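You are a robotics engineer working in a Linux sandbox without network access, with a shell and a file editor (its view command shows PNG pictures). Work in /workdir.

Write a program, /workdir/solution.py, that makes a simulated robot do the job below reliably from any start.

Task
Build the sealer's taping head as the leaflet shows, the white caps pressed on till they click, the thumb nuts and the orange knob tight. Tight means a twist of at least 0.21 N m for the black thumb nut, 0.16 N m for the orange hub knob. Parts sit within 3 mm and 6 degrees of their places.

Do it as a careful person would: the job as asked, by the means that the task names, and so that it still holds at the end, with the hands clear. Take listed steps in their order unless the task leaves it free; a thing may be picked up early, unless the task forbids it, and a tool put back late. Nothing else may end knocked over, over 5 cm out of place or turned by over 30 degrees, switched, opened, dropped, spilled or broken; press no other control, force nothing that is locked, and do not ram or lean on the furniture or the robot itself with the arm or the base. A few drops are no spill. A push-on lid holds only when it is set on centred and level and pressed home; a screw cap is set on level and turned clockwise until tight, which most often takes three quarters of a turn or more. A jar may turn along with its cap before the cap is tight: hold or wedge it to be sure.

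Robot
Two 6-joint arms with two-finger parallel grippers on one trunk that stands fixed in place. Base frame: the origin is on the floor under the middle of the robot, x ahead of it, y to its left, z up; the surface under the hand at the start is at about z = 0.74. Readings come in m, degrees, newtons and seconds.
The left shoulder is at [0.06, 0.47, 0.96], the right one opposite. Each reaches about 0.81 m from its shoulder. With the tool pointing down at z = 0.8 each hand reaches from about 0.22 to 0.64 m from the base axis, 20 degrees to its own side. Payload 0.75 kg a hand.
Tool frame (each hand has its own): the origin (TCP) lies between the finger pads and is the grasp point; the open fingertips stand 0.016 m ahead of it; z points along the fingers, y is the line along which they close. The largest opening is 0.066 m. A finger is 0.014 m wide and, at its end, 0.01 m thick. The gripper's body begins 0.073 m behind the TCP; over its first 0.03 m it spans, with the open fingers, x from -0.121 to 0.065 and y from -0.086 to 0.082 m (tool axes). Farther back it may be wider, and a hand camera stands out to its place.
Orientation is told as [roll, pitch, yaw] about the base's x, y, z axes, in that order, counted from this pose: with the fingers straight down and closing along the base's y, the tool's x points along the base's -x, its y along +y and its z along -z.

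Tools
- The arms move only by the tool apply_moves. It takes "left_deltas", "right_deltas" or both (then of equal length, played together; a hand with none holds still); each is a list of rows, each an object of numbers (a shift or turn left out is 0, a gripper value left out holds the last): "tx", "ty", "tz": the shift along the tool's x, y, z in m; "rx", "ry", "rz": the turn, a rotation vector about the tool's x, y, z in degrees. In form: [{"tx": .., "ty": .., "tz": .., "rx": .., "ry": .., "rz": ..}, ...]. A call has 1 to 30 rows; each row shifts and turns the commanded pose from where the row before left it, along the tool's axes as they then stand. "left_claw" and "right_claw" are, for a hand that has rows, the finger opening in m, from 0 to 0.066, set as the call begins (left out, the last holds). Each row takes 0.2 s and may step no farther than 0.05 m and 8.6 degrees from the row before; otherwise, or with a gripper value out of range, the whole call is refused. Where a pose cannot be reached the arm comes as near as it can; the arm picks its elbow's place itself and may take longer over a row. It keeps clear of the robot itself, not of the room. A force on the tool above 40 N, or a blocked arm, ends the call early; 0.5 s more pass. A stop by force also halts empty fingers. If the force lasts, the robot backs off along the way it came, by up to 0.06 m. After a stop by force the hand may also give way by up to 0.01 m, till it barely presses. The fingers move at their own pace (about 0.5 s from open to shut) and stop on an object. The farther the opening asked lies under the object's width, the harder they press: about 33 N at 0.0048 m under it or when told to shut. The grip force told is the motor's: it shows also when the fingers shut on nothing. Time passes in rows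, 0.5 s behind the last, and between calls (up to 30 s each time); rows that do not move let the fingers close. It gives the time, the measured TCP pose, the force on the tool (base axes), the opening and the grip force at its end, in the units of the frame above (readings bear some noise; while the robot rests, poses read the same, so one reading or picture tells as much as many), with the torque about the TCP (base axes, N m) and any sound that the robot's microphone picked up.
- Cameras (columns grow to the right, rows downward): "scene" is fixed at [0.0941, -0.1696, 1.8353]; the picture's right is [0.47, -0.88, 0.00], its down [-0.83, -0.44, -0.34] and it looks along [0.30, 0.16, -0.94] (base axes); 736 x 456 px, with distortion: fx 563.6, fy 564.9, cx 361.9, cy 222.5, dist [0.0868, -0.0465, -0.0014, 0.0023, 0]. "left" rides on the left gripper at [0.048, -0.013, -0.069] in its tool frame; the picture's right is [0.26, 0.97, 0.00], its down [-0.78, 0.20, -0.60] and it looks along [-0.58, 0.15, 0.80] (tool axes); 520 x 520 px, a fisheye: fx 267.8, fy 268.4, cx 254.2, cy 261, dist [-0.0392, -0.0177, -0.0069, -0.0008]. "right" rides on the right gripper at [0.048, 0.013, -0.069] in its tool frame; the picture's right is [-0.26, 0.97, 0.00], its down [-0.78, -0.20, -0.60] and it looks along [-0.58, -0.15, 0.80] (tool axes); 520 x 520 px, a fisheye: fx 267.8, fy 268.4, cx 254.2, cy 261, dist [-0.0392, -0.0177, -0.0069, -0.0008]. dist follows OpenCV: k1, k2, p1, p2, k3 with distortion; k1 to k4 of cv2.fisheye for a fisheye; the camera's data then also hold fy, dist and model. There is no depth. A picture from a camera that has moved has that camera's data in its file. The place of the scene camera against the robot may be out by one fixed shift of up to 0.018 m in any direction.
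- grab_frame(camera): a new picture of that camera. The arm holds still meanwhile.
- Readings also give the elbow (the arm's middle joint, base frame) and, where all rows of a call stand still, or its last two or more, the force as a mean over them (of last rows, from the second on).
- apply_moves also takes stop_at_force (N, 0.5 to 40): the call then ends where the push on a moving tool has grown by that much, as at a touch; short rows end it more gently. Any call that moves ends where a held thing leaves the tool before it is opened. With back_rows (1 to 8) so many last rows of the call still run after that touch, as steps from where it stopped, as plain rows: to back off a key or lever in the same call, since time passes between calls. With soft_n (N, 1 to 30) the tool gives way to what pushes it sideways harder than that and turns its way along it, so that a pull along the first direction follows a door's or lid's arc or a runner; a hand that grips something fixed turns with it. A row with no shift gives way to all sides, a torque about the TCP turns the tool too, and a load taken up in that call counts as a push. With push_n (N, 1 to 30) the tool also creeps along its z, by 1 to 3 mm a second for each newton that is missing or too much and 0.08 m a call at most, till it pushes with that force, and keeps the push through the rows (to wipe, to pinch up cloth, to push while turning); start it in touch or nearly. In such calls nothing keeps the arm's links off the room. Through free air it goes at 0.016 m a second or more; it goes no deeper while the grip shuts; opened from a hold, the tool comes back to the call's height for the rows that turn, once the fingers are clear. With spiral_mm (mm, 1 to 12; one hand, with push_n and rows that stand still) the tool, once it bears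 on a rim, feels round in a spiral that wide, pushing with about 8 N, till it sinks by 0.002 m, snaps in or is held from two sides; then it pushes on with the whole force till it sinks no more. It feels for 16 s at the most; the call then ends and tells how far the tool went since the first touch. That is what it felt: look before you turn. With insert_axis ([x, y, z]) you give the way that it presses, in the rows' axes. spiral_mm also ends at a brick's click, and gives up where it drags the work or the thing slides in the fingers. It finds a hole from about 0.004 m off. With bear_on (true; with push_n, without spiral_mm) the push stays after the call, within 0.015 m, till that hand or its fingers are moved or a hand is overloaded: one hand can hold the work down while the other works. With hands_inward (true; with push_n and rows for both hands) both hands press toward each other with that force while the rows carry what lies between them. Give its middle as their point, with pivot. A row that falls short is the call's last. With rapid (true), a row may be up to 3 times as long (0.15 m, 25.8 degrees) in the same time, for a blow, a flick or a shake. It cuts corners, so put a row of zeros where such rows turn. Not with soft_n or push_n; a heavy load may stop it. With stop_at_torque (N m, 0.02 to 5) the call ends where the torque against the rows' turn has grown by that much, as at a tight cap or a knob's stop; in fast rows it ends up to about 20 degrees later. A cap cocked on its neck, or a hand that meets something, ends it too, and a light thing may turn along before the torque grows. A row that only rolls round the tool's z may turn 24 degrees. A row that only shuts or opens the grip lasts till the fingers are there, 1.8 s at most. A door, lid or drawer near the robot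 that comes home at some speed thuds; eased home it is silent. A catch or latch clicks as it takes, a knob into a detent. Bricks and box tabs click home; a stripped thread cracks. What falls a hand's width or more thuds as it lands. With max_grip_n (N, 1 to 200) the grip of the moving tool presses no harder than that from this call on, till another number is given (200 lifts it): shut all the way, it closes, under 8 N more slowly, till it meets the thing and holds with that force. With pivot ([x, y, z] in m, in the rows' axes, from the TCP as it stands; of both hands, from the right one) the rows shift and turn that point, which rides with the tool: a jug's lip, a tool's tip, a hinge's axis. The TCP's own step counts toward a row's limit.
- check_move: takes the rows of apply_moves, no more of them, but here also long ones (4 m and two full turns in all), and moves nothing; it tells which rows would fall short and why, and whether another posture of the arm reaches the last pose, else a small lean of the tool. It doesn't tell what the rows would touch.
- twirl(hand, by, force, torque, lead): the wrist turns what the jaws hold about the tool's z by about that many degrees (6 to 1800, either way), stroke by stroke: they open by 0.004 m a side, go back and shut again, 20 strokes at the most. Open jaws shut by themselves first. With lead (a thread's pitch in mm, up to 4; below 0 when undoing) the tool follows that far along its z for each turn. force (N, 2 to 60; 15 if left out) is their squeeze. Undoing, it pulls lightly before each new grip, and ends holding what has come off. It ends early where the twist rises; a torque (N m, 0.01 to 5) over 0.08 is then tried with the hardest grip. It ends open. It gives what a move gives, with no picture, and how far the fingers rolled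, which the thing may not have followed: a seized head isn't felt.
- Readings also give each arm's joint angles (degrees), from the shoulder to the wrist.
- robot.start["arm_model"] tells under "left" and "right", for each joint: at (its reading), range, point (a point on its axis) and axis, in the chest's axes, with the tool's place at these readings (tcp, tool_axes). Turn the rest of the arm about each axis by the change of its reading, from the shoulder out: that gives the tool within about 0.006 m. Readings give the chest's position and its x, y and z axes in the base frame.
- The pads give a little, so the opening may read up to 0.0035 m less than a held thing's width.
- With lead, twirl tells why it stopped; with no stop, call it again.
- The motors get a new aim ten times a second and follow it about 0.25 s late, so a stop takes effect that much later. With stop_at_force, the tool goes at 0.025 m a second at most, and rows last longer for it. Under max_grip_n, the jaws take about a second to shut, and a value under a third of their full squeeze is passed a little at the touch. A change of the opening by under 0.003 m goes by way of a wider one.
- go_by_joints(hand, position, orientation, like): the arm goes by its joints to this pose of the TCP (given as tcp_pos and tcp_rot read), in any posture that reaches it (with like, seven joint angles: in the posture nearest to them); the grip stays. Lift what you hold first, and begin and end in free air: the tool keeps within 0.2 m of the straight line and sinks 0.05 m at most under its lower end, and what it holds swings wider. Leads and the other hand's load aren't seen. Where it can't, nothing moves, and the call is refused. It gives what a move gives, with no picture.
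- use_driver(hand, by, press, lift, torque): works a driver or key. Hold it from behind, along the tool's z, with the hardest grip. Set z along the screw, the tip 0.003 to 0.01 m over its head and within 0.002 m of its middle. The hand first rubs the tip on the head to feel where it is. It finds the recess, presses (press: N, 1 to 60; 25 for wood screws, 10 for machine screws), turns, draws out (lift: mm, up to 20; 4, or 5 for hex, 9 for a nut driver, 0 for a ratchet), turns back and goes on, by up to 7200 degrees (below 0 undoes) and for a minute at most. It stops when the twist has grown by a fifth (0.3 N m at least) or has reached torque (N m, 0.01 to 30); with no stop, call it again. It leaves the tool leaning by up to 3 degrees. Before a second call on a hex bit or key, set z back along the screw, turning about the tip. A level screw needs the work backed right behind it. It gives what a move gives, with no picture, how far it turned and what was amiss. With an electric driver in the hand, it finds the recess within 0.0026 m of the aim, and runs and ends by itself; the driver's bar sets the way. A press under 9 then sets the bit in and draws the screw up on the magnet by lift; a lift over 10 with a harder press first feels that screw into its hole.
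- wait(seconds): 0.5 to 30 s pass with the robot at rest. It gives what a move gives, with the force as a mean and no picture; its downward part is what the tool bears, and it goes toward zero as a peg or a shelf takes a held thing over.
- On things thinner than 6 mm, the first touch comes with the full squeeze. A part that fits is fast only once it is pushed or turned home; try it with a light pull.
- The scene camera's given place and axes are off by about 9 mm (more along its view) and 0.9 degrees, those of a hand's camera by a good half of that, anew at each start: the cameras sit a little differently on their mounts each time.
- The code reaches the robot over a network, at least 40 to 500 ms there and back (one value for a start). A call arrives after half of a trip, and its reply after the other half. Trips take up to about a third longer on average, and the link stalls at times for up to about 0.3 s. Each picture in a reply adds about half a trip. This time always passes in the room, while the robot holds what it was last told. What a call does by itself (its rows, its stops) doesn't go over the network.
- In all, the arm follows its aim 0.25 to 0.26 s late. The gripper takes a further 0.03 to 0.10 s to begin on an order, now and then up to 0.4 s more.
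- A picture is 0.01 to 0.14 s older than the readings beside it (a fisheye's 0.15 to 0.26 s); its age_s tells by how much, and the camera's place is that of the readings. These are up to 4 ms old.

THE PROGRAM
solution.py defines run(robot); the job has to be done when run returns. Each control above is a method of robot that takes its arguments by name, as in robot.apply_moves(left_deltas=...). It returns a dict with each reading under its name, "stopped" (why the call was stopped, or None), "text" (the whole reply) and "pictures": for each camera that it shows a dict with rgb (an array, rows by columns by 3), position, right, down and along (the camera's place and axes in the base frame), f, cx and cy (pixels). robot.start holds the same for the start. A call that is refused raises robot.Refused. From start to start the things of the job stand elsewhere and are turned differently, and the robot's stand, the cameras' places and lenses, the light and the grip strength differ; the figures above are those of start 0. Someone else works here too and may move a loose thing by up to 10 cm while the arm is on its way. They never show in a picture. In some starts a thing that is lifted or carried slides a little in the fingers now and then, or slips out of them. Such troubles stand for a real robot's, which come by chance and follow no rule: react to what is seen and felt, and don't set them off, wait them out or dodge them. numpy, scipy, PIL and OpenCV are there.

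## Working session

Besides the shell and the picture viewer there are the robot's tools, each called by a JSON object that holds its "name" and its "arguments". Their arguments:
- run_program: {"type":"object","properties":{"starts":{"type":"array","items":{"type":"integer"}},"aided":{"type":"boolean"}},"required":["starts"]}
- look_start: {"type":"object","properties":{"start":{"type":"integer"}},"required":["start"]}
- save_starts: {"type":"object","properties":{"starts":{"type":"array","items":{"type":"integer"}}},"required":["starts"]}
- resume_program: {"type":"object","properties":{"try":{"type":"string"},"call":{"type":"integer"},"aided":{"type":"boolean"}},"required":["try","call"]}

Start 0 reads:
time: 0.0
left_tcp_pos: [0.3592, 0.2148, 1.0645]
left_tcp_rot: [0.4, 0.5, 0.0]
left_force: [0.0, 0.0, -0.4]
left_torque: [-0.02, -0.03, -0.01]
left_finger_gap: 0.066
left_finger_force: 0.0
left_joint angles: [40.5, 7.1, 0.0, 80.3, 0.0, 93.3, 40.4]
left_elbow: [0.1323, 0.4056, 1.2497]
right_tcp_pos: [0.3298, -0.1287, 0.9964]
right_tcp_rot: [-0.6, 0.5, 0.1]
right_force: [0.3, 0.4, -0.4]
right_torque: [0.02, -0.01, 0.0]
right_finger_gap: 0.0661
right_finger_force: 0.1
right_joint angles: [51.7, 16.0, 0.0, 80.9, 0.0, 83.9, 51.5]
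right_elbow: [0.1447, -0.3611, 1.2317]
chest position: [-0.0001, -0.0001, 0.9599]
chest axes: [[1.0, 0.0004, 0.0], [-0.0004, 1.0, 0.0], [0.0, 0.0, 1.0]]
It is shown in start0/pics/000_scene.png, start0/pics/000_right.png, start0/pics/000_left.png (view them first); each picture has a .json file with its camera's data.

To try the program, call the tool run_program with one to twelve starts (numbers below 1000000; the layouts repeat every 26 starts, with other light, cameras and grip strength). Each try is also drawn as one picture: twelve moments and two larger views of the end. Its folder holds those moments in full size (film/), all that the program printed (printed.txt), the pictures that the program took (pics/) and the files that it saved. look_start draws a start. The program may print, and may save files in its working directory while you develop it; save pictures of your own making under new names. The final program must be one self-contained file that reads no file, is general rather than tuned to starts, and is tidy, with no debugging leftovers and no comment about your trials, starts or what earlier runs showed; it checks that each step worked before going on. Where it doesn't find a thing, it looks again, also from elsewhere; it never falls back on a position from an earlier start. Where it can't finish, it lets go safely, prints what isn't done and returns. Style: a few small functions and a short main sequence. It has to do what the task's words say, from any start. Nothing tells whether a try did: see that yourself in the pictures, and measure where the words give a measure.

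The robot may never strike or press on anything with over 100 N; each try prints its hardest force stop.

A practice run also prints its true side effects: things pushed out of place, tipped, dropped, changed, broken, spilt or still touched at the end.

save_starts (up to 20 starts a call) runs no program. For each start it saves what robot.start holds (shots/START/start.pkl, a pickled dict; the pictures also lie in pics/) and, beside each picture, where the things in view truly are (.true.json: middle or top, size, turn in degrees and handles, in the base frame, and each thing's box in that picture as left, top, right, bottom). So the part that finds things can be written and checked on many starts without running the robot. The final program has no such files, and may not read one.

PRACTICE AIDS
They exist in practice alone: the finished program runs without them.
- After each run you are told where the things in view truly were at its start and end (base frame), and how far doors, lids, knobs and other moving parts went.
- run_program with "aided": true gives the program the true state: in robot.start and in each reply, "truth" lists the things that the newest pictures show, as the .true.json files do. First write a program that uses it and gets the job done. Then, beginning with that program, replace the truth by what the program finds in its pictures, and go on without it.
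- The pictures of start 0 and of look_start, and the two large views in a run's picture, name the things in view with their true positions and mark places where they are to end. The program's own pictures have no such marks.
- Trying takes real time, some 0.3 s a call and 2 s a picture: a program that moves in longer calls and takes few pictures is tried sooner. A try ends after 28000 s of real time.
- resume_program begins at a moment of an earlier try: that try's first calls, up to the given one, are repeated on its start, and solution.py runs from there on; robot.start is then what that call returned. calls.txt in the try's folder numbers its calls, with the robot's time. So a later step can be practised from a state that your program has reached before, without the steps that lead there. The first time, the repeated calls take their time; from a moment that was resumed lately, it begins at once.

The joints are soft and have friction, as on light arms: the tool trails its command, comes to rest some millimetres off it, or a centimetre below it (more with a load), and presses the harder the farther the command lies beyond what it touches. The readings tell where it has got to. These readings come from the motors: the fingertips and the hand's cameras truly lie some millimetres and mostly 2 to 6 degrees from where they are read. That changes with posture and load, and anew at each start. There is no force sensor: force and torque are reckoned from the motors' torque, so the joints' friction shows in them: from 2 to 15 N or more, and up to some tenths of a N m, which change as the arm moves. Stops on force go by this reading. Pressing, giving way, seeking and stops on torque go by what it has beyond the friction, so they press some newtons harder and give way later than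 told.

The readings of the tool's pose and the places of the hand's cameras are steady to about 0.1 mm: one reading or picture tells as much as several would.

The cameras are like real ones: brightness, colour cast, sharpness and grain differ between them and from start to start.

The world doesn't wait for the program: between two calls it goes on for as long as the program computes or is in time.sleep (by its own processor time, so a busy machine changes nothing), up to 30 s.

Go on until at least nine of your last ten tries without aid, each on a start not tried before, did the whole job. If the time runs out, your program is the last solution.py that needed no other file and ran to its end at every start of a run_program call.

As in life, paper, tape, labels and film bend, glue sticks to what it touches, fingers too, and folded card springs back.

```bash
cd /workdir; ls -laR . | head -50; cat start0/pics/*.json; nproc; free -g; python3 -V; pip list 2>/dev/null
```

```text
.:
total 16
drwxr-xr-x  4 agent agent 4096 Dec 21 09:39 .
drwxr-xr-x 22 root  root  4096 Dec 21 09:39 ..
drwxr-xr-x  2 agent agent 4096 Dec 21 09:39 pics
drwxr-xr-x  3 agent agent 4096 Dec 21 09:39 start0

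./pics:
total 8
drwxr-xr-x 2 agent agent 4096 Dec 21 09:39 .
drwxr-xr-x 4 agent agent 4096 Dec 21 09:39 ..

./start0:
total 12
drwxr-xr-x 3 agent agent 4096 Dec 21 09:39 .
drwxr-xr-x 4 agent agent 4096 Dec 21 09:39 ..
drwxr-xr-x 2 agent agent 4096 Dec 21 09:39 pics

./start0/pics:
total 1120
drwxr-xr-x 2 agent agent   4096 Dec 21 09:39 .
drwxr-xr-x 3 agent agent   4096 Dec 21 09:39 ..
-rw-r--r-- 1 agent agent    272 Jan  1  1970 000_left.json
-rw-r--r-- 1 agent agent 318317 Jan  1  1970 000_left.png
-rw-r--r-- 1 agent agent    277 Jan  1  1970 000_right.json
-rw-r--r-- 1 agent agent 352816 Jan  1  1970 000_right.png
-rw-r--r-- 1 agent agent    277 Jan  1  1970 000_scene.json
-rw-r--r-- 1 agent agent 447955 Jan  1  1970 000_scene.png
{"position": [0.3126, 0.2012, 1.1338], "right": [-0.255, 0.9669, 0.0099], "down": [0.7815, 0.2, 0.591], "along": [0.5694, 0.1585, -0.8067], "f": 267.8, "cx": 254.2, "cy": 261.0, "fy": 268.4, "dist": [-0.0392, -0.0177, -0.0069, -0.0008], "model": "fisheye", "age_s": 0.198}{"position": [0.2831, -0.116, 1.0658], "right": [0.2541, 0.9671, -0.0122], "down": [0.7813, -0.1978, 0.5919], "along": [0.5701, -0.16, -0.8059], "f": 267.8, "cx": 254.2, "cy": 261.0, "fy": 268.4, "dist": [-0.0392, -0.0177, -0.0069, -0.0008], "model": "fisheye", "age_s": 0.202}{"position": [0.0941, -0.1696, 1.8353], "right": [0.4666, -0.8845, 0.0], "down": [-0.832, -0.4389, -0.3394], "along": [0.3002, 0.1583, -0.9407], "f": 563.6, "cx": 361.9, "cy": 222.5, "fy": 564.9, "dist": [0.0868, -0.0465, -0.0014, 0.0023, 0], "model": "radial", "age_s": 0.112}2
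               total        used        free      shared  buff/cache   available
Mem:               3           0           3           0           0           3
Swap:              0           0           0
Python 3.13.15
```

View /workdir/start0/pics/000_scene.png

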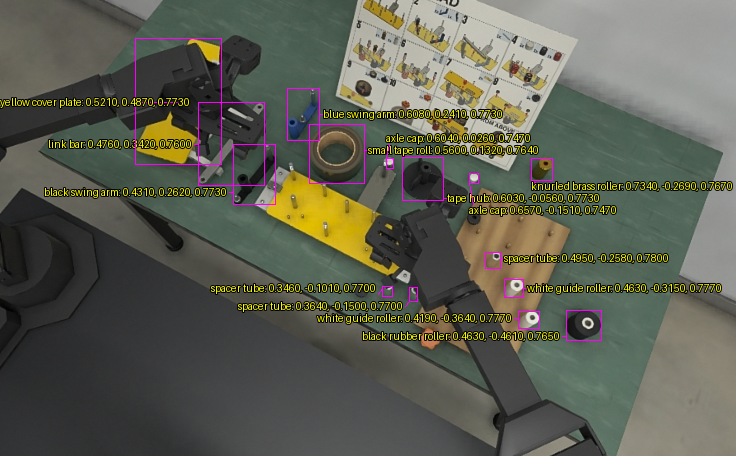

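View /workdir/start0/pics/000_right.png

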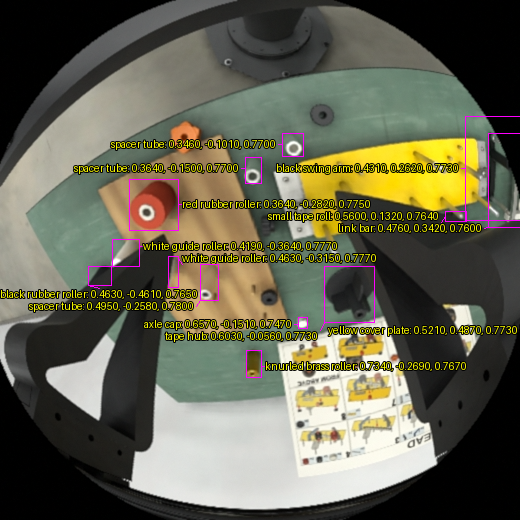

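View /workdir/start0/pics/000_left.png

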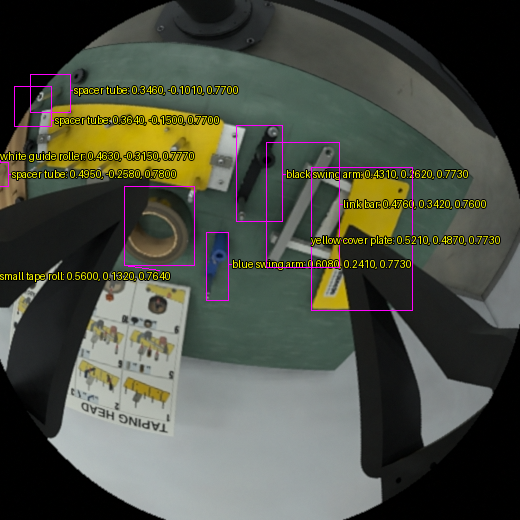

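{"name": "save_starts", "arguments": {"starts": [0,1,2,3,4,5,6,7,8,9,10,11,12]}}

```text
shots/0: start.pkl, pics/000_scene.true.json, pics/000_right.true.json, pics/000_left.true.json
shots/1: start.pkl, pics/000_scene.true.json, pics/000_right.true.json, pics/000_left.true.json
shots/2: start.pkl, pics/000_scene.true.json, pics/000_right.true.json, pics/000_left.true.json
shots/3: start.pkl, pics/000_scene.true.json, pics/000_right.true.json, pics/000_left.true.json
shots/4: start.pkl, pics/000_scene.true.json, pics/000_right.true.json, pics/000_left.true.json
shots/5: start.pkl, pics/000_scene.true.json, pics/000_right.true.json, pics/000_left.true.json
shots/6: start.pkl, pics/000_scene.true.json, pics/000_right.true.json, pics/000_left.true.json
shots/7: start.pkl, pics/000_scene.true.json, pics/000_right.true.json, pics/000_left.true.json
shots/8: start.pkl, pics/000_scene.true.json, pics/000_right.true.json, pics/000_left.true.json
shots/9: start.pkl, pics/000_scene.true.json, pics/000_right.true.json, pics/000_left.true.json
shots/10: start.pkl, pics/000_scene.true.json, pics/000_right.true.json, pics/000_left.true.json
shots/11: start.pkl, pics/000_scene.true.json, pics/000_right.true.json, pics/000_left.true.json
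shots/12: start.pkl, pics/000_scene.true.json, pics/000_right.true.json, pics/000_left.true.json
```

{"name": "look_start", "arguments": {"start": 1}}

```text
time: 0.0
left_tcp_pos: [0.283, 0.0631, 1.0627]
left_tcp_rot: [0.7, 0.4, -0.1]
left_force: [0.9, 0.4, -0.2]
left_torque: [-0.01, 0.02, 0.02]
left_finger_gap: 0.0661
left_finger_force: 0.2
left_joint angles: [61.3, 22.7, 0.0, 58.0, 0.0, 100.1, 61.1]
left_elbow: [0.1432, 0.32, 1.2165]
right_tcp_pos: [0.3683, -0.1985, 1.0228]
right_tcp_rot: [-0.5, 0.5, 0.1]
right_force: [0.8, -0.1, 0.5]
right_torque: [0.01, 0.02, 0.01]
right_finger_gap: 0.0662
right_finger_force: 0.1
right_joint angles: [41.4, 10.7, 0.0, 83.4, 0.0, 86.7, 41.2]
right_elbow: [0.1456, -0.3948, 1.2446]
chest position: [0.0, 0.0, 0.9599]
chest axes: [[1.0, 0.0, 0.0], [0.0, 1.0, 0.0], [0.0, 0.0, 1.0]]
pictures: runs/002_start1/pics/000_scene.png, runs/002_start1/pics/000_right.png, runs/002_start1/pics/000_left.png
```

```bash
cd /workdir; ls -R shots/0 runs; cat shots/0/pics/000_scene.true.json; echo; python3 -c "
import pickle
d=pickle.load(open('shots/0/start.pkl','rb'))
for k,v in d.items():
    if k=='pictures':
        for c,p in v.items(): print(c,{a:(b if a!='rgb' else b.shape) for a,b in p.items()})
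    else: print(k,v)
"; python3 -c "
import numpy,scipy,PIL,cv2;print(numpy.__version__,scipy.__version__,PIL.__version__,cv2.__version__)"; python3 -c "import matplotlib"; python3 -c "import numba"; python3 -c "import torch"; which gcc g++ cc
```

```text
runs:
002_start1

runs/002_start1:
pics

runs/002_start1/pics:
000_left.json
000_left.png
000_right.json
000_right.png
000_scene.json
000_scene.png

shots/0:
pics
start.pkl

shots/0/pics:
000_left.json
000_left.png
000_left.true.json
000_right.json
000_right.png
000_right.true.json
000_scene.json
000_scene.png
000_scene.true.json
{"time_s": 0.0, "things": [{"name": "black swing arm", "centre": [0.431, 0.262, 0.773], "size": [0.135, 0.022, 0.066], "yaw": -6.0, "tilt": 0, "foot_top_z": [0.74, 0.806], "box": [233, 144, 275, 204]}, {"name": "red rubber roller", "centre": [0.364, -0.282, 0.775], "size": [0.048, 0.048, 0.05], "yaw": -178.0, "tilt": 0, "foot_top_z": [0.75, 0.8]}, {"name": "blue swing arm", "centre": [0.608, 0.241, 0.773], "size": [0.105, 0.022, 0.066], "yaw": -1.0, "tilt": 0, "foot_top_z": [0.74, 0.806], "box": [287, 88, 319, 140]}, {"name": "black rubber roller", "centre": [0.463, -0.461, 0.765], "size": [0.048, 0.048, 0.05], "yaw": 17.0, "tilt": 0, "foot_top_z": [0.74, 0.79], "box": [566, 310, 601, 340]}, {"name": "link bar", "centre": [0.476, 0.342, 0.76], "size": [0.224, 0.018, 0.009], "yaw": -4.0, "tilt": 0, "foot_top_z": [0.756, 0.765], "box": [198, 102, 264, 185]}, {"name": "white guide roller", "centre": [0.419, -0.364, 0.777], "size": [0.024, 0.024, 0.054], "yaw": 73.0, "tilt": 0, "foot_top_z": [0.75, 0.804], "box": [518, 311, 539, 328]}, {"name": "knurled brass roller", "centre": [0.734, -0.269, 0.767], "size": [0.028, 0.028, 0.054], "yaw": -71.0, "tilt": 0, "foot_top_z": [0.74, 0.794], "box": [531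, 158, 552, 180]}, {"name": "white guide roller", "centre": [0.463, -0.315, 0.777], "size": [0.024, 0.024, 0.054], "yaw": 57.0, "tilt": 0, "foot_top_z": [0.75, 0.804], "box": [504, 279, 523, 297]}, {"name": "spacer tube", "centre": [0.364, -0.15, 0.77], "size": [0.016, 0.016, 0.06], "yaw": 67.0, "tilt": 0, "foot_top_z": [0.74, 0.8], "box": [409, 287, 417, 301]}, {"name": "spacer tube", "centre": [0.346, -0.101, 0.77], "size": [0.016, 0.016, 0.06], "yaw": -9.0, "tilt": 0, "foot_top_z": [0.74, 0.8], "box": [382, 286, 392, 296]}, {"name": "spacer tube", "centre": [0.495, -0.258, 0.78], "size": [0.016, 0.016, 0.06], "yaw": -76.0, "tilt": 0, "foot_top_z": [0.75, 0.81], "box": [485, 252, 500, 268]}, {"name": "yellow cover plate", "centre": [0.521, 0.487, 0.773], "size": [0.3, 0.11, 0.034], "yaw": 11.0, "tilt": 0, "foot_top_z": [0.756, 0.79], "box": [135, 38, 221, 164]}, {"name": "tape hub", "centre": [0.603, -0.056, 0.773], "size": [0.09, 0.09, 0.066], "yaw": -168.0, "tilt": 0, "foot_top_z": [0.74, 0.806], "box": [402, 157, 443, 200]}, {"name": "small tape roll", "centre": [0.56, 0.132, 0.764], "size": [0.116, 0.116, 0.048], "yaw": 76.0, "tilt": 0, "foot_top_z": [0.74, 0.788], "box": [309, 124, 364, 183]}, {"name": "axle cap", "centre": [0.604, 0.026, 0.747], "size": [0.018, 0.018, 0.014], "yaw": -153.0, "tilt": 0, "foot_top_z": [0.74, 0.754], "box": [386, 158, 393, 168]}, {"name": "axle cap", "centre": [0.657, -0.151, 0.747], "size": [0.018, 0.018, 0.014], "yaw": 122.0, "tilt": 0, "foot_top_z": [0.74, 0.754], "box": [469, 173, 478, 183]}]}
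stopped None
text time: 0.0
left_tcp_pos: [0.3592, 0.2148, 1.0645]
left_tcp_rot: [0.4, 0.5, 0.0]
left_force: [0.0, 0.0, -0.4]
left_torque: [-0.02, -0.03, -0.01]
left_finger_gap: 0.066
left_finger_force: 0.0
left_joint angles: [40.5, 7.1, 0.0, 80.3, 0.0, 93.3, 40.4]
left_elbow: [0.1323, 0.4056, 1.2497]
right_tcp_pos: [0.3298, -0.1287, 0.9964]
right_tcp_rot: [-0.6, 0.5, 0.1]
right_force: [0.3, 0.4, -0.4]
right_torque: [0.02, -0.01, 0.0]
right_finger_gap: 0.0661
right_finger_force: 0.1
right_joint angles: [51.7, 16.0, 0.0, 80.9, 0.0, 83.9, 51.5]
right_elbow: [0.1447, -0.3611, 1.2317]
chest position: [-0.0001, -0.0001, 0.9599]
chest axes: [[1.0, 0.0004, 0.0], [-0.0004, 1.0, 0.0], [0.0, 0.0, 1.0]]
time 0.0
left_tcp_pos [0.3592, 0.2148, 1.0645]
left_tcp_rot [0.4, 0.5, 0.0]
left_force [0.0, 0.0, -0.4]
left_torque [-0.02, -0.03, -0.01]
left_finger_gap 0.066
left_finger_force 0.0
left_joint angles [40.5, 7.1, 0.0, 80.3, 0.0, 93.3, 40.4]
left_elbow [0.1323, 0.4056, 1.2497]
right_tcp_pos [0.3298, -0.1287, 0.9964]
right_tcp_rot [-0.6, 0.5, 0.1]
right_force [0.3, 0.4, -0.4]
right_torque [0.02, -0.01, 0.0]
right_finger_gap 0.0661
right_finger_force 0.1
right_joint angles [51.7, 16.0, 0.0, 80.9, 0.0, 83.9, 51.5]
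right_elbow [0.1447, -0.3611, 1.2317]
chest position [-0.0001, -0.0001, 0.9599]
chest axes [[1.0, 0.0004, 0.0], [-0.0004, 1.0, 0.0], [0.0, 0.0, 1.0]]
scene {'position': array([ 0.0941, -0.1696,  1.8353]), 'right': array([ 0.4666, -0.8845,  0.    ]), 'down': array([-0.832 , -0.4389, -0.3394]), 'along': array([ 0.3002,  0.1583, -0.9407]), 'f': 563.6, 'cx': 361.9, 'cy': 222.5, 'fy': 564.9, 'dist': array([ 0.0868, -0.0465, -0.0014,  0.0023,  0.    ]), 'model': 'radial', 'age_s': 0.112, 'rgb': (456, 736, 3)}
right {'position': array([ 0.2831, -0.116 ,  1.0658]), 'right': array([ 0.2541,  0.9671, -0.0122]), 'down': array([ 0.7813, -0.1978,  0.5919]), 'along': array([ 0.5701, -0.16  , -0.8059]), 'f': 267.8, 'cx': 254.2, 'cy': 261.0, 'fy': 268.4, 'dist': array([-0.0392, -0.0177, -0.0069, -0.0008]), 'model': 'fisheye', 'age_s': 0.202, 'rgb': (520, 520, 3)}
left {'position': array([0.3126, 0.2012, 1.1338]), 'right': array([-0.255 ,  0.9669,  0.0099]), 'down': array([0.7815, 0.2   , 0.591 ]), 'along': array([ 0.5694,  0.1585, -0.8067]), 'f': 267.8, 'cx': 254.2, 'cy': 261.0, 'fy': 268.4, 'dist': array([-0.0392, -0.0177, -0.0069, -0.0008]), 'model': 'fisheye', 'age_s': 0.198, 'rgb': (520, 520, 3)}
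arm_model {'left': {'at': [40.49, 7.08, 0.0, 80.32, 0.03, 93.29, 40.39], 'range': [[-175.0, 175.0], [-104.0, 70.0], [0.0, 0.0], [2.0, 178.0], [-175.0, 175.0], [-105.0, 126.0], [-175.0, 175.0]], 'point': [[0.06, 0.47, -0.0481], [0.06, 0.47, 0.0], [0.06, 0.47, 0.0], [0.1331, 0.4076, 0.2904], [0.285, 0.2779, 0.2994], [0.361, 0.213, 0.304], [0.36, 0.2138, 0.1992]], 'axis': [[0.0, 0.0, -1.0], [0.6493, 0.7605, 0.0], [0.0, 0.0, 0.0], [0.6493, 0.7605, 0.0], [-0.7598, 0.6486, -0.0453], [0.6493, 0.7605, -0.0006], [0.0096, -0.0075, 0.9999]], 'slides': [False, False, False, False, False, False, False], 'tcp': [0.3591, 0.2145, 0.1042], 'tool_axes': [[-1.0, 0.0008, 0.0088], [0.0009, 1.0, 0.0075], [-0.0088, 0.0075, -0.9999]]}, 'right': {'at': [51.67, 16.0, 0.0, 80.87, 0.02, 83.92, 51.51], 'range': [[-175.0, 175.0], [-104.0, 70.0], [0.0, 0.0], [2.0, 178.0], [-175.0, 175.0], [-105.0, 126.0], [-175.0, 175.0]], 'point': [[0.06, -0.47, -0.048], [0.06, -0.47, 0.0], [0.06, -0.47, 0.0], [0.1468, -0.3602, 0.272], [0.2699, -0.2045, 0.2481], [0.3315, -0.1266, 0.2361], [0.3305, -0.1277, 0.1314]], 'axis': [[0.0, 0.0, 1.0], [-0.7845, 0.6201, 0.0], [0.0, 0.0, 0.0], [-0.7845, 0.6201, 0.0], [0.6157, 0.7789, -0.1196], [-0.7845, 0.6202, 0.0004], [-0.0089, -0.0106, -0.9999]], 'slides': [False, False, False, False, False, False, False], 'tcp': [0.3298, -0.1287, 0.0364], 'tool_axes': [[-1.0, -0.0019, 0.0081], [-0.002, 0.9999, -0.0106], [-0.0081, -0.0106, -0.9999]]}}
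2.3.5 1.16.1 12.3.0 4.12.0Traceback (most recent call last):
  File "<string>", line 1, in <module>
    import matplotlib
ModuleNotFoundError: No module named 'matplotlib'
Traceback (most recent call last):
  File "<string>", line 1, in <module>
    import numba
ModuleNotFoundError: No module named 'numba'
Traceback (most recent call last):
  File "<string>", line 1, in <module>
    import torch
ModuleNotFoundError: No module named 'torch'
which: no gcc in (/usr/local/sbin:/usr/local/bin:/usr/sbin:/usr/bin:/sbin:/bin)
which: no g++ in (/usr/local/sbin:/usr/local/bin:/usr/sbin:/usr/bin:/sbin:/bin)
which: no cc in (/usr/local/sbin:/usr/local/bin:/usr/sbin:/usr/bin:/sbin:/bin)
```

View /workdir/runs/002_start1/pics/000_scene.png

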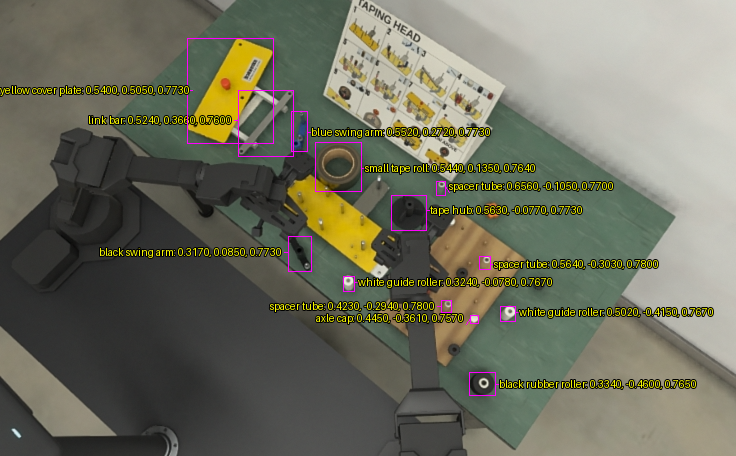

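```bash
cd /workdir; mkdir -p tmp; python3 -c "
import cv2,numpy as np
ims=[cv2.imread(f'shots/{i}/pics/000_scene.png') for i in range(12)]
print([i.shape for i in ims])
for k in range(2):
    rows=[np.hstack([cv2.resize(ims[k*6+r*2+c],(736,456)) for c in range(2)]) for r in range(3)]
    cv2.imwrite(f'tmp/m{k}.png',np.vstack(rows))
"
```

```text
[(456, 736, 3), (456, 736, 3), (456, 736, 3), (456, 736, 3), (456, 736, 3), (456, 736, 3), (456, 736, 3), (456, 736, 3), (456, 736, 3), (456, 736, 3), (456, 736, 3), (456, 736, 3)]
```

View /workdir/tmp/m0.png

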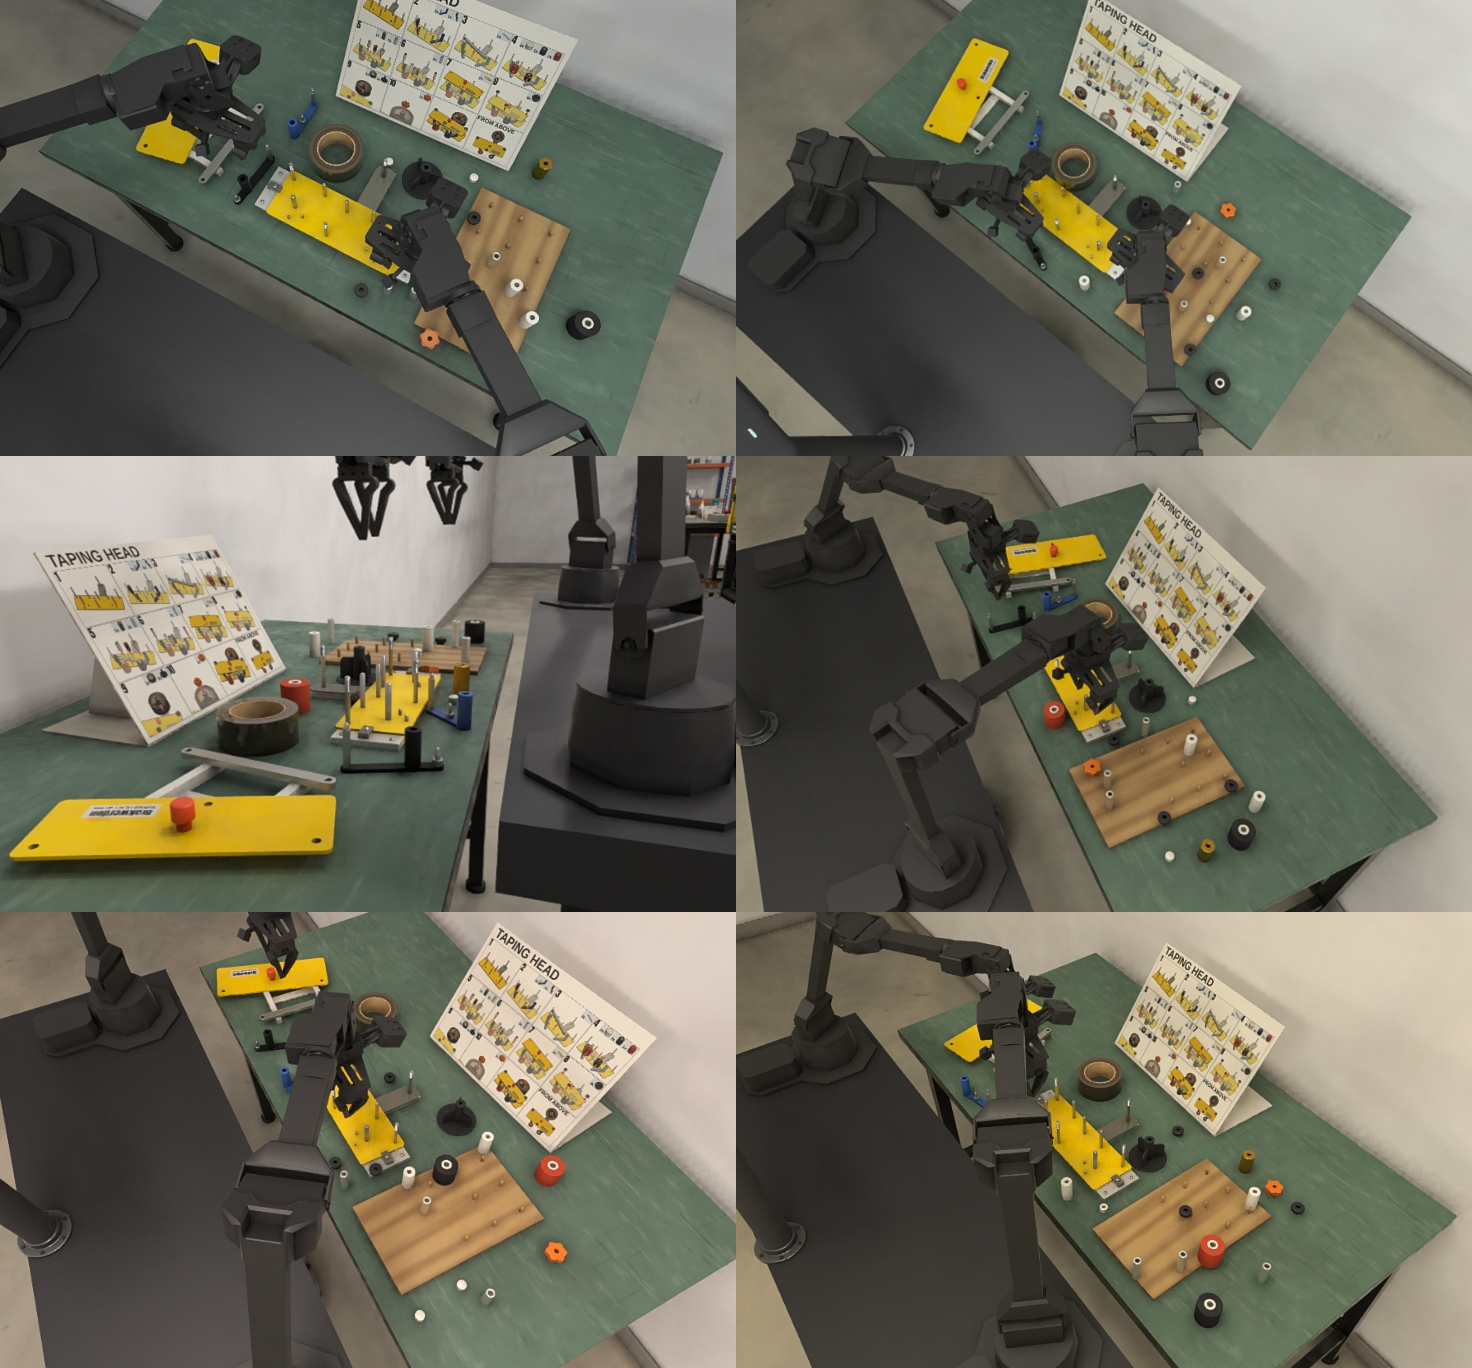

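View /workdir/tmp/m1.png

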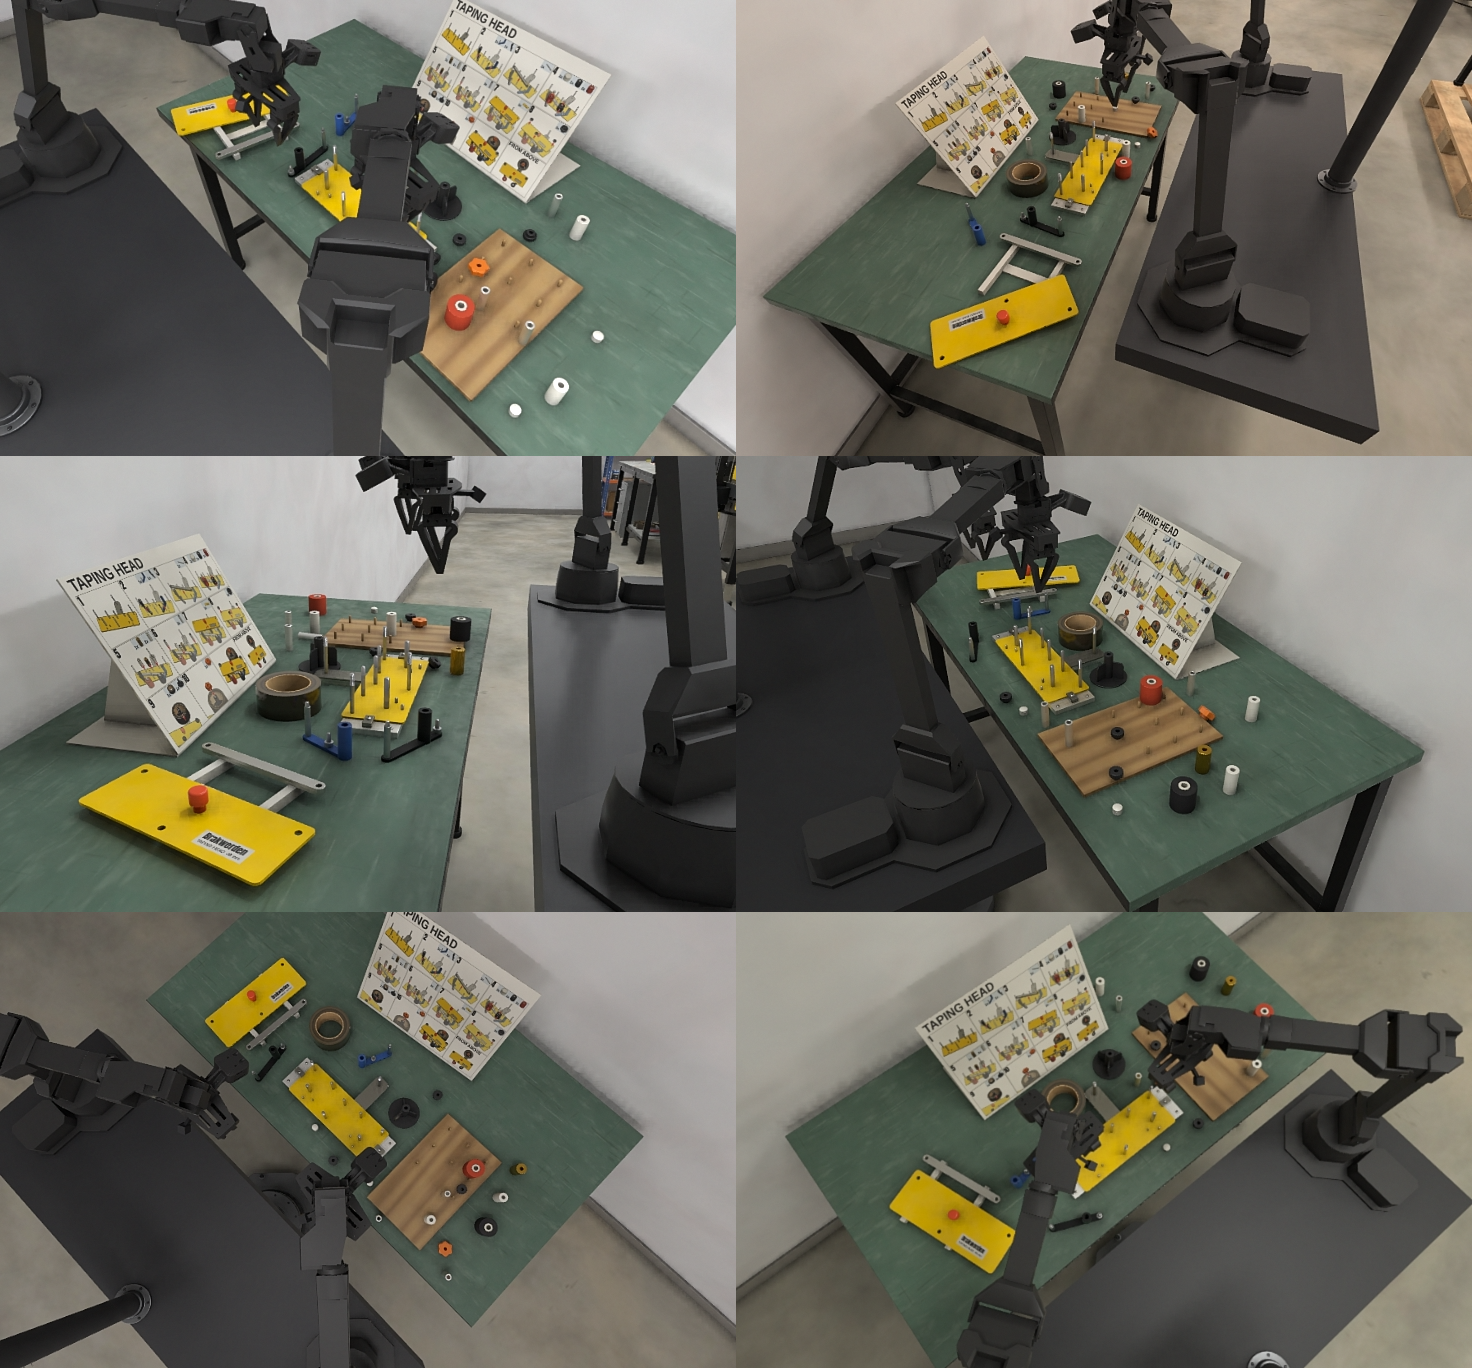

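{"name": "save_starts", "arguments": {"starts": [13,14,15,16,17,18,19,20,21,22,23,24,25,26,27]}}

```text
shots/13: start.pkl, pics/000_scene.true.json, pics/000_right.true.json, pics/000_left.true.json
shots/14: start.pkl, pics/000_scene.true.json, pics/000_right.true.json, pics/000_left.true.json
shots/15: start.pkl, pics/000_scene.true.json, pics/000_right.true.json, pics/000_left.true.json
shots/16: start.pkl, pics/000_scene.true.json, pics/000_right.true.json, pics/000_left.true.json
shots/17: start.pkl, pics/000_scene.true.json, pics/000_right.true.json, pics/000_left.true.json
shots/18: start.pkl, pics/000_scene.true.json, pics/000_right.true.json, pics/000_left.true.json
shots/19: start.pkl, pics/000_scene.true.json, pics/000_right.true.json, pics/000_left.true.json
shots/20: start.pkl, pics/000_scene.true.json, pics/000_right.true.json, pics/000_left.true.json
shots/21: start.pkl, pics/000_scene.true.json, pics/000_right.true.json, pics/000_left.true.json
shots/22: start.pkl, pics/000_scene.true.json, pics/000_right.true.json, pics/000_left.true.json
shots/23: start.pkl, pics/000_scene.true.json, pics/000_right.true.json, pics/000_left.true.json
shots/24: start.pkl, pics/000_scene.true.json, pics/000_right.true.json, pics/000_left.true.json
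shots/25: start.pkl, pics/000_scene.true.json, pics/000_right.true.json, pics/000_left.true.json
shots/26: start.pkl, pics/000_scene.true.json, pics/000_right.true.json, pics/000_left.true.json
shots/27: start.pkl, pics/000_scene.true.json, pics/000_right.true.json, pics/000_left.true.json
```

```bash
cd /workdir; python3 -c "
import json,glob,pickle
for s in range(28):
    try: d=pickle.load(open(f'shots/{s}/start.pkl','rb'))
    except: continue
    th={}
    for c in ['scene','left','right']:
        for t in json.load(open(f'shots/{s}/pics/000_{c}.true.json'))['things']:
            th[(t['name'],tuple(t['centre']))]=t
    print('start',s,d['left_tcp_pos'],d['right_tcp_pos'],d['chest position'])
    if s in (0,1,2,26):
      for k in sorted(th): t=th[k];print('  ',t['name'],t['centre'],t['size'],t['yaw'],t['tilt'],t['foot_top_z'],{a:b for a,b in t.items() if a not in('name','centre','size','yaw','tilt','foot_top_z','box')})
"
```

```text
start 0 [0.3592, 0.2148, 1.0645] [0.3298, -0.1287, 0.9964] [-0.0001, -0.0001, 0.9599]
   axle cap [0.604, 0.026, 0.747] [0.018, 0.018, 0.014] -153.0 0 [0.74, 0.754] {}
   axle cap [0.657, -0.151, 0.747] [0.018, 0.018, 0.014] 122.0 0 [0.74, 0.754] {}
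   black rubber roller [0.463, -0.461, 0.765] [0.048, 0.048, 0.05] 17.0 0 [0.74, 0.79] {}
   black swing arm [0.431, 0.262, 0.773] [0.135, 0.022, 0.066] -6.0 0 [0.74, 0.806] {}
   blue swing arm [0.608, 0.241, 0.773] [0.105, 0.022, 0.066] -1.0 0 [0.74, 0.806] {}
   knurled brass roller [0.734, -0.269, 0.767] [0.028, 0.028, 0.054] -71.0 0 [0.74, 0.794] {}
   link bar [0.476, 0.342, 0.76] [0.224, 0.018, 0.009] -4.0 0 [0.756, 0.765] {}
   red rubber roller [0.364, -0.282, 0.775] [0.048, 0.048, 0.05] -178.0 0 [0.75, 0.8] {}
   small tape roll [0.56, 0.132, 0.764] [0.116, 0.116, 0.048] 76.0 0 [0.74, 0.788] {}
   spacer tube [0.346, -0.101, 0.77] [0.016, 0.016, 0.06] -9.0 0 [0.74, 0.8] {}
   spacer tube [0.364, -0.15, 0.77] [0.016, 0.016, 0.06] 67.0 0 [0.74, 0.8] {}
   spacer tube [0.495, -0.258, 0.78] [0.016, 0.016, 0.06] -76.0 0 [0.75, 0.81] {}
   tape hub [0.603, -0.056, 0.773] [0.09, 0.09, 0.066] -168.0 0 [0.74, 0.806] {}
   white guide roller [0.419, -0.364, 0.777] [0.024, 0.024, 0.054] 73.0 0 [0.75, 0.804] {}
   white guide roller [0.463, -0.315, 0.777] [0.024, 0.024, 0.054] 57.0 0 [0.75, 0.804] {}
   yellow cover plate [0.521, 0.487, 0.773] [0.3, 0.11, 0.034] 11.0 0 [0.756, 0.79] {}
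start 1 [0.283, 0.0631, 1.0627] [0.3683, -0.1985, 1.0228] [0.0, 0.0, 0.9599]
   axle cap [0.445, -0.361, 0.757] [0.018, 0.018, 0.014] 102.0 0 [0.75, 0.764] {}
   axle cap [0.607, -0.177, 0.757] [0.018, 0.018, 0.014] -15.0 0 [0.75, 0.764] {}
   black rubber roller [0.334, -0.46, 0.765] [0.048, 0.048, 0.05] 30.0 0 [0.74, 0.79] {}
   black swing arm [0.317, 0.085, 0.773] [0.135, 0.022, 0.066] 69.0 0 [0.74, 0.806] {}
   blue swing arm [0.552, 0.272, 0.773] [0.105, 0.022, 0.066] 31.0 0 [0.74, 0.806] {}
   knurled brass roller [0.339, -0.258, 0.777] [0.028, 0.028, 0.054] 44.0 0 [0.75, 0.804] {}
   link bar [0.524, 0.366, 0.76] [0.224, 0.018, 0.009] 4.0 0 [0.756, 0.765] {}
   red rubber roller [0.424, -0.219, 0.775] [0.048, 0.048, 0.05] -76.0 0 [0.75, 0.8] {}
   small tape roll [0.544, 0.135, 0.764] [0.116, 0.116, 0.048] -109.0 0 [0.74, 0.788] {}
   spacer tube [0.423, -0.294, 0.78] [0.016, 0.016, 0.06] 139.0 0 [0.75, 0.81] {}
   spacer tube [0.564, -0.303, 0.78] [0.016, 0.016, 0.06] -170.0 0 [0.75, 0.81] {}
   spacer tube [0.656, -0.105, 0.77] [0.016, 0.016, 0.06] 70.0 0 [0.74, 0.8] {}
   tape hub [0.563, -0.077, 0.773] [0.09, 0.09, 0.066] -152.0 0 [0.74, 0.806] {}
   white guide roller [0.324, -0.078, 0.767] [0.024, 0.024, 0.054] -21.0 0 [0.74, 0.794] {}
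   white guide roller [0.502, -0.415, 0.767] [0.024, 0.024, 0.054] -41.0 0 [0.74, 0.794] {}
   yellow cover plate [0.54, 0.505, 0.773] [0.3, 0.11, 0.034] 16.0 0 [0.756, 0.79] {}
start 2 [0.3846, 0.2479, 1.041] [0.3366, -0.1101, 1.0393] [0.0001, 0.0, 0.96]
   axle cap [0.287, 0.054, 0.747] [0.018, 0.018, 0.014] 156.0 0 [0.74, 0.754] {}
   axle cap [0.403, -0.215, 0.757] [0.018, 0.018, 0.014] 153.0 0 [0.75, 0.764] {}
   black rubber roller [0.304, -0.415, 0.765] [0.048, 0.048, 0.05] 113.0 0 [0.74, 0.79] {}
   black swing arm [0.326, 0.337, 0.773] [0.135, 0.022, 0.066] 19.0 0 [0.74, 0.806] {}
   blue swing arm [0.285, 0.137, 0.773] [0.105, 0.022, 0.066] -44.0 0 [0.74, 0.806] {}
   knurled brass roller [0.282, -0.003, 0.767] [0.028, 0.028, 0.054] -144.0 0 [0.74, 0.794] {}
   link bar [0.48, 0.418, 0.76] [0.224, 0.018, 0.009] -10.0 0 [0.756, 0.765] {}
   red rubber roller [0.533, 0.158, 0.765] [0.048, 0.048, 0.05] 82.0 0 [0.74, 0.79] {}
   small tape roll [0.535, 0.292, 0.764] [0.116, 0.116, 0.048] -33.0 0 [0.74, 0.788] {}
   spacer tube [0.293, -0.148, 0.78] [0.016, 0.016, 0.06] -166.0 0 [0.75, 0.81] {}
   spacer tube [0.335, -0.308, 0.78] [0.016, 0.016, 0.06] 168.0 0 [0.75, 0.81] {}
   spacer tube [0.633, -0.313, 0.77] [0.016, 0.016, 0.06] -149.0 0 [0.74, 0.8] {}
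   tape hub [0.481, -0.038, 0.773] [0.09, 0.09, 0.066] 41.0 0 [0.74, 0.806] {}
   white guide roller [0.39, -0.264, 0.777] [0.024, 0.024, 0.054] -33.0 0 [0.75, 0.804] {}
   white guide roller [0.628, -0.187, 0.767] [0.024, 0.024, 0.054] 98.0 0 [0.74, 0.794] {}
   yellow cover plate [0.488, 0.556, 0.773] [0.3, 0.11, 0.034] 17.0 0 [0.756, 0.79] {}
start 3 [0.3516, 0.0438, 0.9952] [0.4067, -0.3435, 1.0197] [0.0001, -0.0002, 0.9601]
start 4 [0.3582, 0.2172, 1.0654] [0.3438, -0.0824, 0.996] [0.0002, 0.0001, 0.9599]
start 5 [0.3471, 0.0713, 0.9959] [0.2635, -0.1218, 1.0802] [0.0001, 0.0, 0.9601]
start 6 [0.3416, 0.0938, 0.9963] [0.3717, -0.1911, 0.997] [0.0001, 0.0001, 0.96]
start 7 [0.3297, 0.1297, 1.0516] [0.3795, -0.1765, 0.9969] [0.0001, 0.0001, 0.9603]
start 8 [0.338, 0.1078, 1.0294] [0.4391, -0.2825, 1.0207] [0.0, 0.0, 0.9602]
start 9 [0.3492, 0.0597, 1.029] [0.3247, -0.2636, 1.1012] [-0.0001, -0.0, 0.9602]
start 10 [0.2699, 0.1076, 1.0763] [0.3023, -0.1852, 1.0777] [0.0, -0.0002, 0.9599]
start 11 [0.3496, 0.0584, 1.0296] [0.3571, -0.2178, 1.0295] [-0.0001, -0.0001, 0.96]
start 12 [0.3507, 0.0463, 0.9946] [0.3574, -0.2173, 1.0649] [-0.0, 0.0, 0.96]
start 13 [0.2855, 0.0537, 1.056] [0.3091, -0.173, 1.0825] [0.0003, 0.0001, 0.9599]
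start 14 [0.2896, 0.019, 1.0591] [0.3273, -0.2609, 1.1145] [0.0001, -0.0, 0.9598]
start 15 [0.3533, -0.0017, 0.9943] [0.3585, -0.2777, 1.09] [-0.0001, 0.0001, 0.9599]
start 16 [0.2736, 0.0955, 1.066] [0.3085, -0.1746, 1.1157] [0.0, 0.0, 0.9601]
start 17 [0.3454, 0.0761, 0.996] [0.3132, -0.165, 1.0475] [0.0001, -0.0, 0.9599]
start 18 [0.3491, 0.0632, 1.026] [0.3563, -0.2192, 1.0342] [0.0002, -0.0001, 0.9599]
start 19 [0.2862, 0.0495, 1.0681] [0.2962, -0.1941, 1.092] [0.0001, -0.0003, 0.9596]
start 20 [0.3931, 0.2081, 0.9975] [0.2646, -0.1181, 1.0843] [-0.0002, -0.0001, 0.9601]
start 21 [0.2813, 0.0711, 1.0517] [0.3717, -0.1915, 1.0265] [-0.0001, -0.0, 0.9598]
start 22 [0.3446, 0.2362, 1.0364] [0.3439, -0.0831, 0.9958] [-0.0, 0.0001, 0.9598]
start 23 [0.275, 0.0927, 1.0787] [0.316, -0.1593, 1.0527] [0.0001, -0.0001, 0.96]
start 24 [0.3533, 0.028, 0.9946] [0.3729, -0.3284, 1.0385] [-0.0001, 0.0001, 0.9601]
start 25 [0.282, 0.0689, 1.0582] [0.3751, -0.2622, 1.0645] [-0.0002, 0.0001, 0.96]
start 26 [0.3207, 0.1497, 1.0343] [0.2778, -0.0832, 1.0766] [0.0001, -0.0001, 0.96]
   axle cap [0.604, 0.026, 0.747] [0.018, 0.018, 0.014] -153.0 0 [0.74, 0.754] {}
   axle cap [0.657, -0.151, 0.747] [0.018, 0.018, 0.014] 122.0 0 [0.74, 0.754] {}
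   black rubber roller [0.463, -0.461, 0.765] [0.048, 0.048, 0.05] 17.0 0 [0.74, 0.79] {}
   black swing arm [0.431, 0.262, 0.773] [0.135, 0.022, 0.066] -6.0 0 [0.74, 0.806] {}
   blue swing arm [0.608, 0.241, 0.773] [0.105, 0.022, 0.066] -1.0 0 [0.74, 0.806] {}
   knurled brass roller [0.734, -0.269, 0.767] [0.028, 0.028, 0.054] -71.0 0 [0.74, 0.794] {}
   link bar [0.476, 0.342, 0.76] [0.224, 0.018, 0.009] -4.0 0 [0.756, 0.765] {}
   red rubber roller [0.364, -0.282, 0.775] [0.048, 0.048, 0.05] -178.0 0 [0.75, 0.8] {}
   small tape roll [0.561, 0.132, 0.764] [0.116, 0.116, 0.048] 76.0 0 [0.74, 0.788] {}
   spacer tube [0.346, -0.101, 0.77] [0.016, 0.016, 0.06] -9.0 0 [0.74, 0.8] {}
   spacer tube [0.364, -0.15, 0.77] [0.016, 0.016, 0.06] 67.0 0 [0.74, 0.8] {}
   spacer tube [0.495, -0.258, 0.78] [0.016, 0.016, 0.06] -76.0 0 [0.75, 0.81] {}
   tape hub [0.603, -0.056, 0.773] [0.09, 0.09, 0.066] -168.0 0 [0.74, 0.806] {}
   white guide roller [0.419, -0.364, 0.777] [0.024, 0.024, 0.054] 73.0 0 [0.75, 0.804] {}
   white guide roller [0.463, -0.315, 0.777] [0.024, 0.024, 0.054] 57.0 0 [0.75, 0.804] {}
   yellow cover plate [0.521, 0.487, 0.773] [0.3, 0.11, 0.034] 11.0 0 [0.756, 0.79] {}
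start 27 [0.3339, 0.1177, 0.9966] [0.2611, -0.1258, 1.0789] [-0.0002, 0.0001, 0.9601]
```

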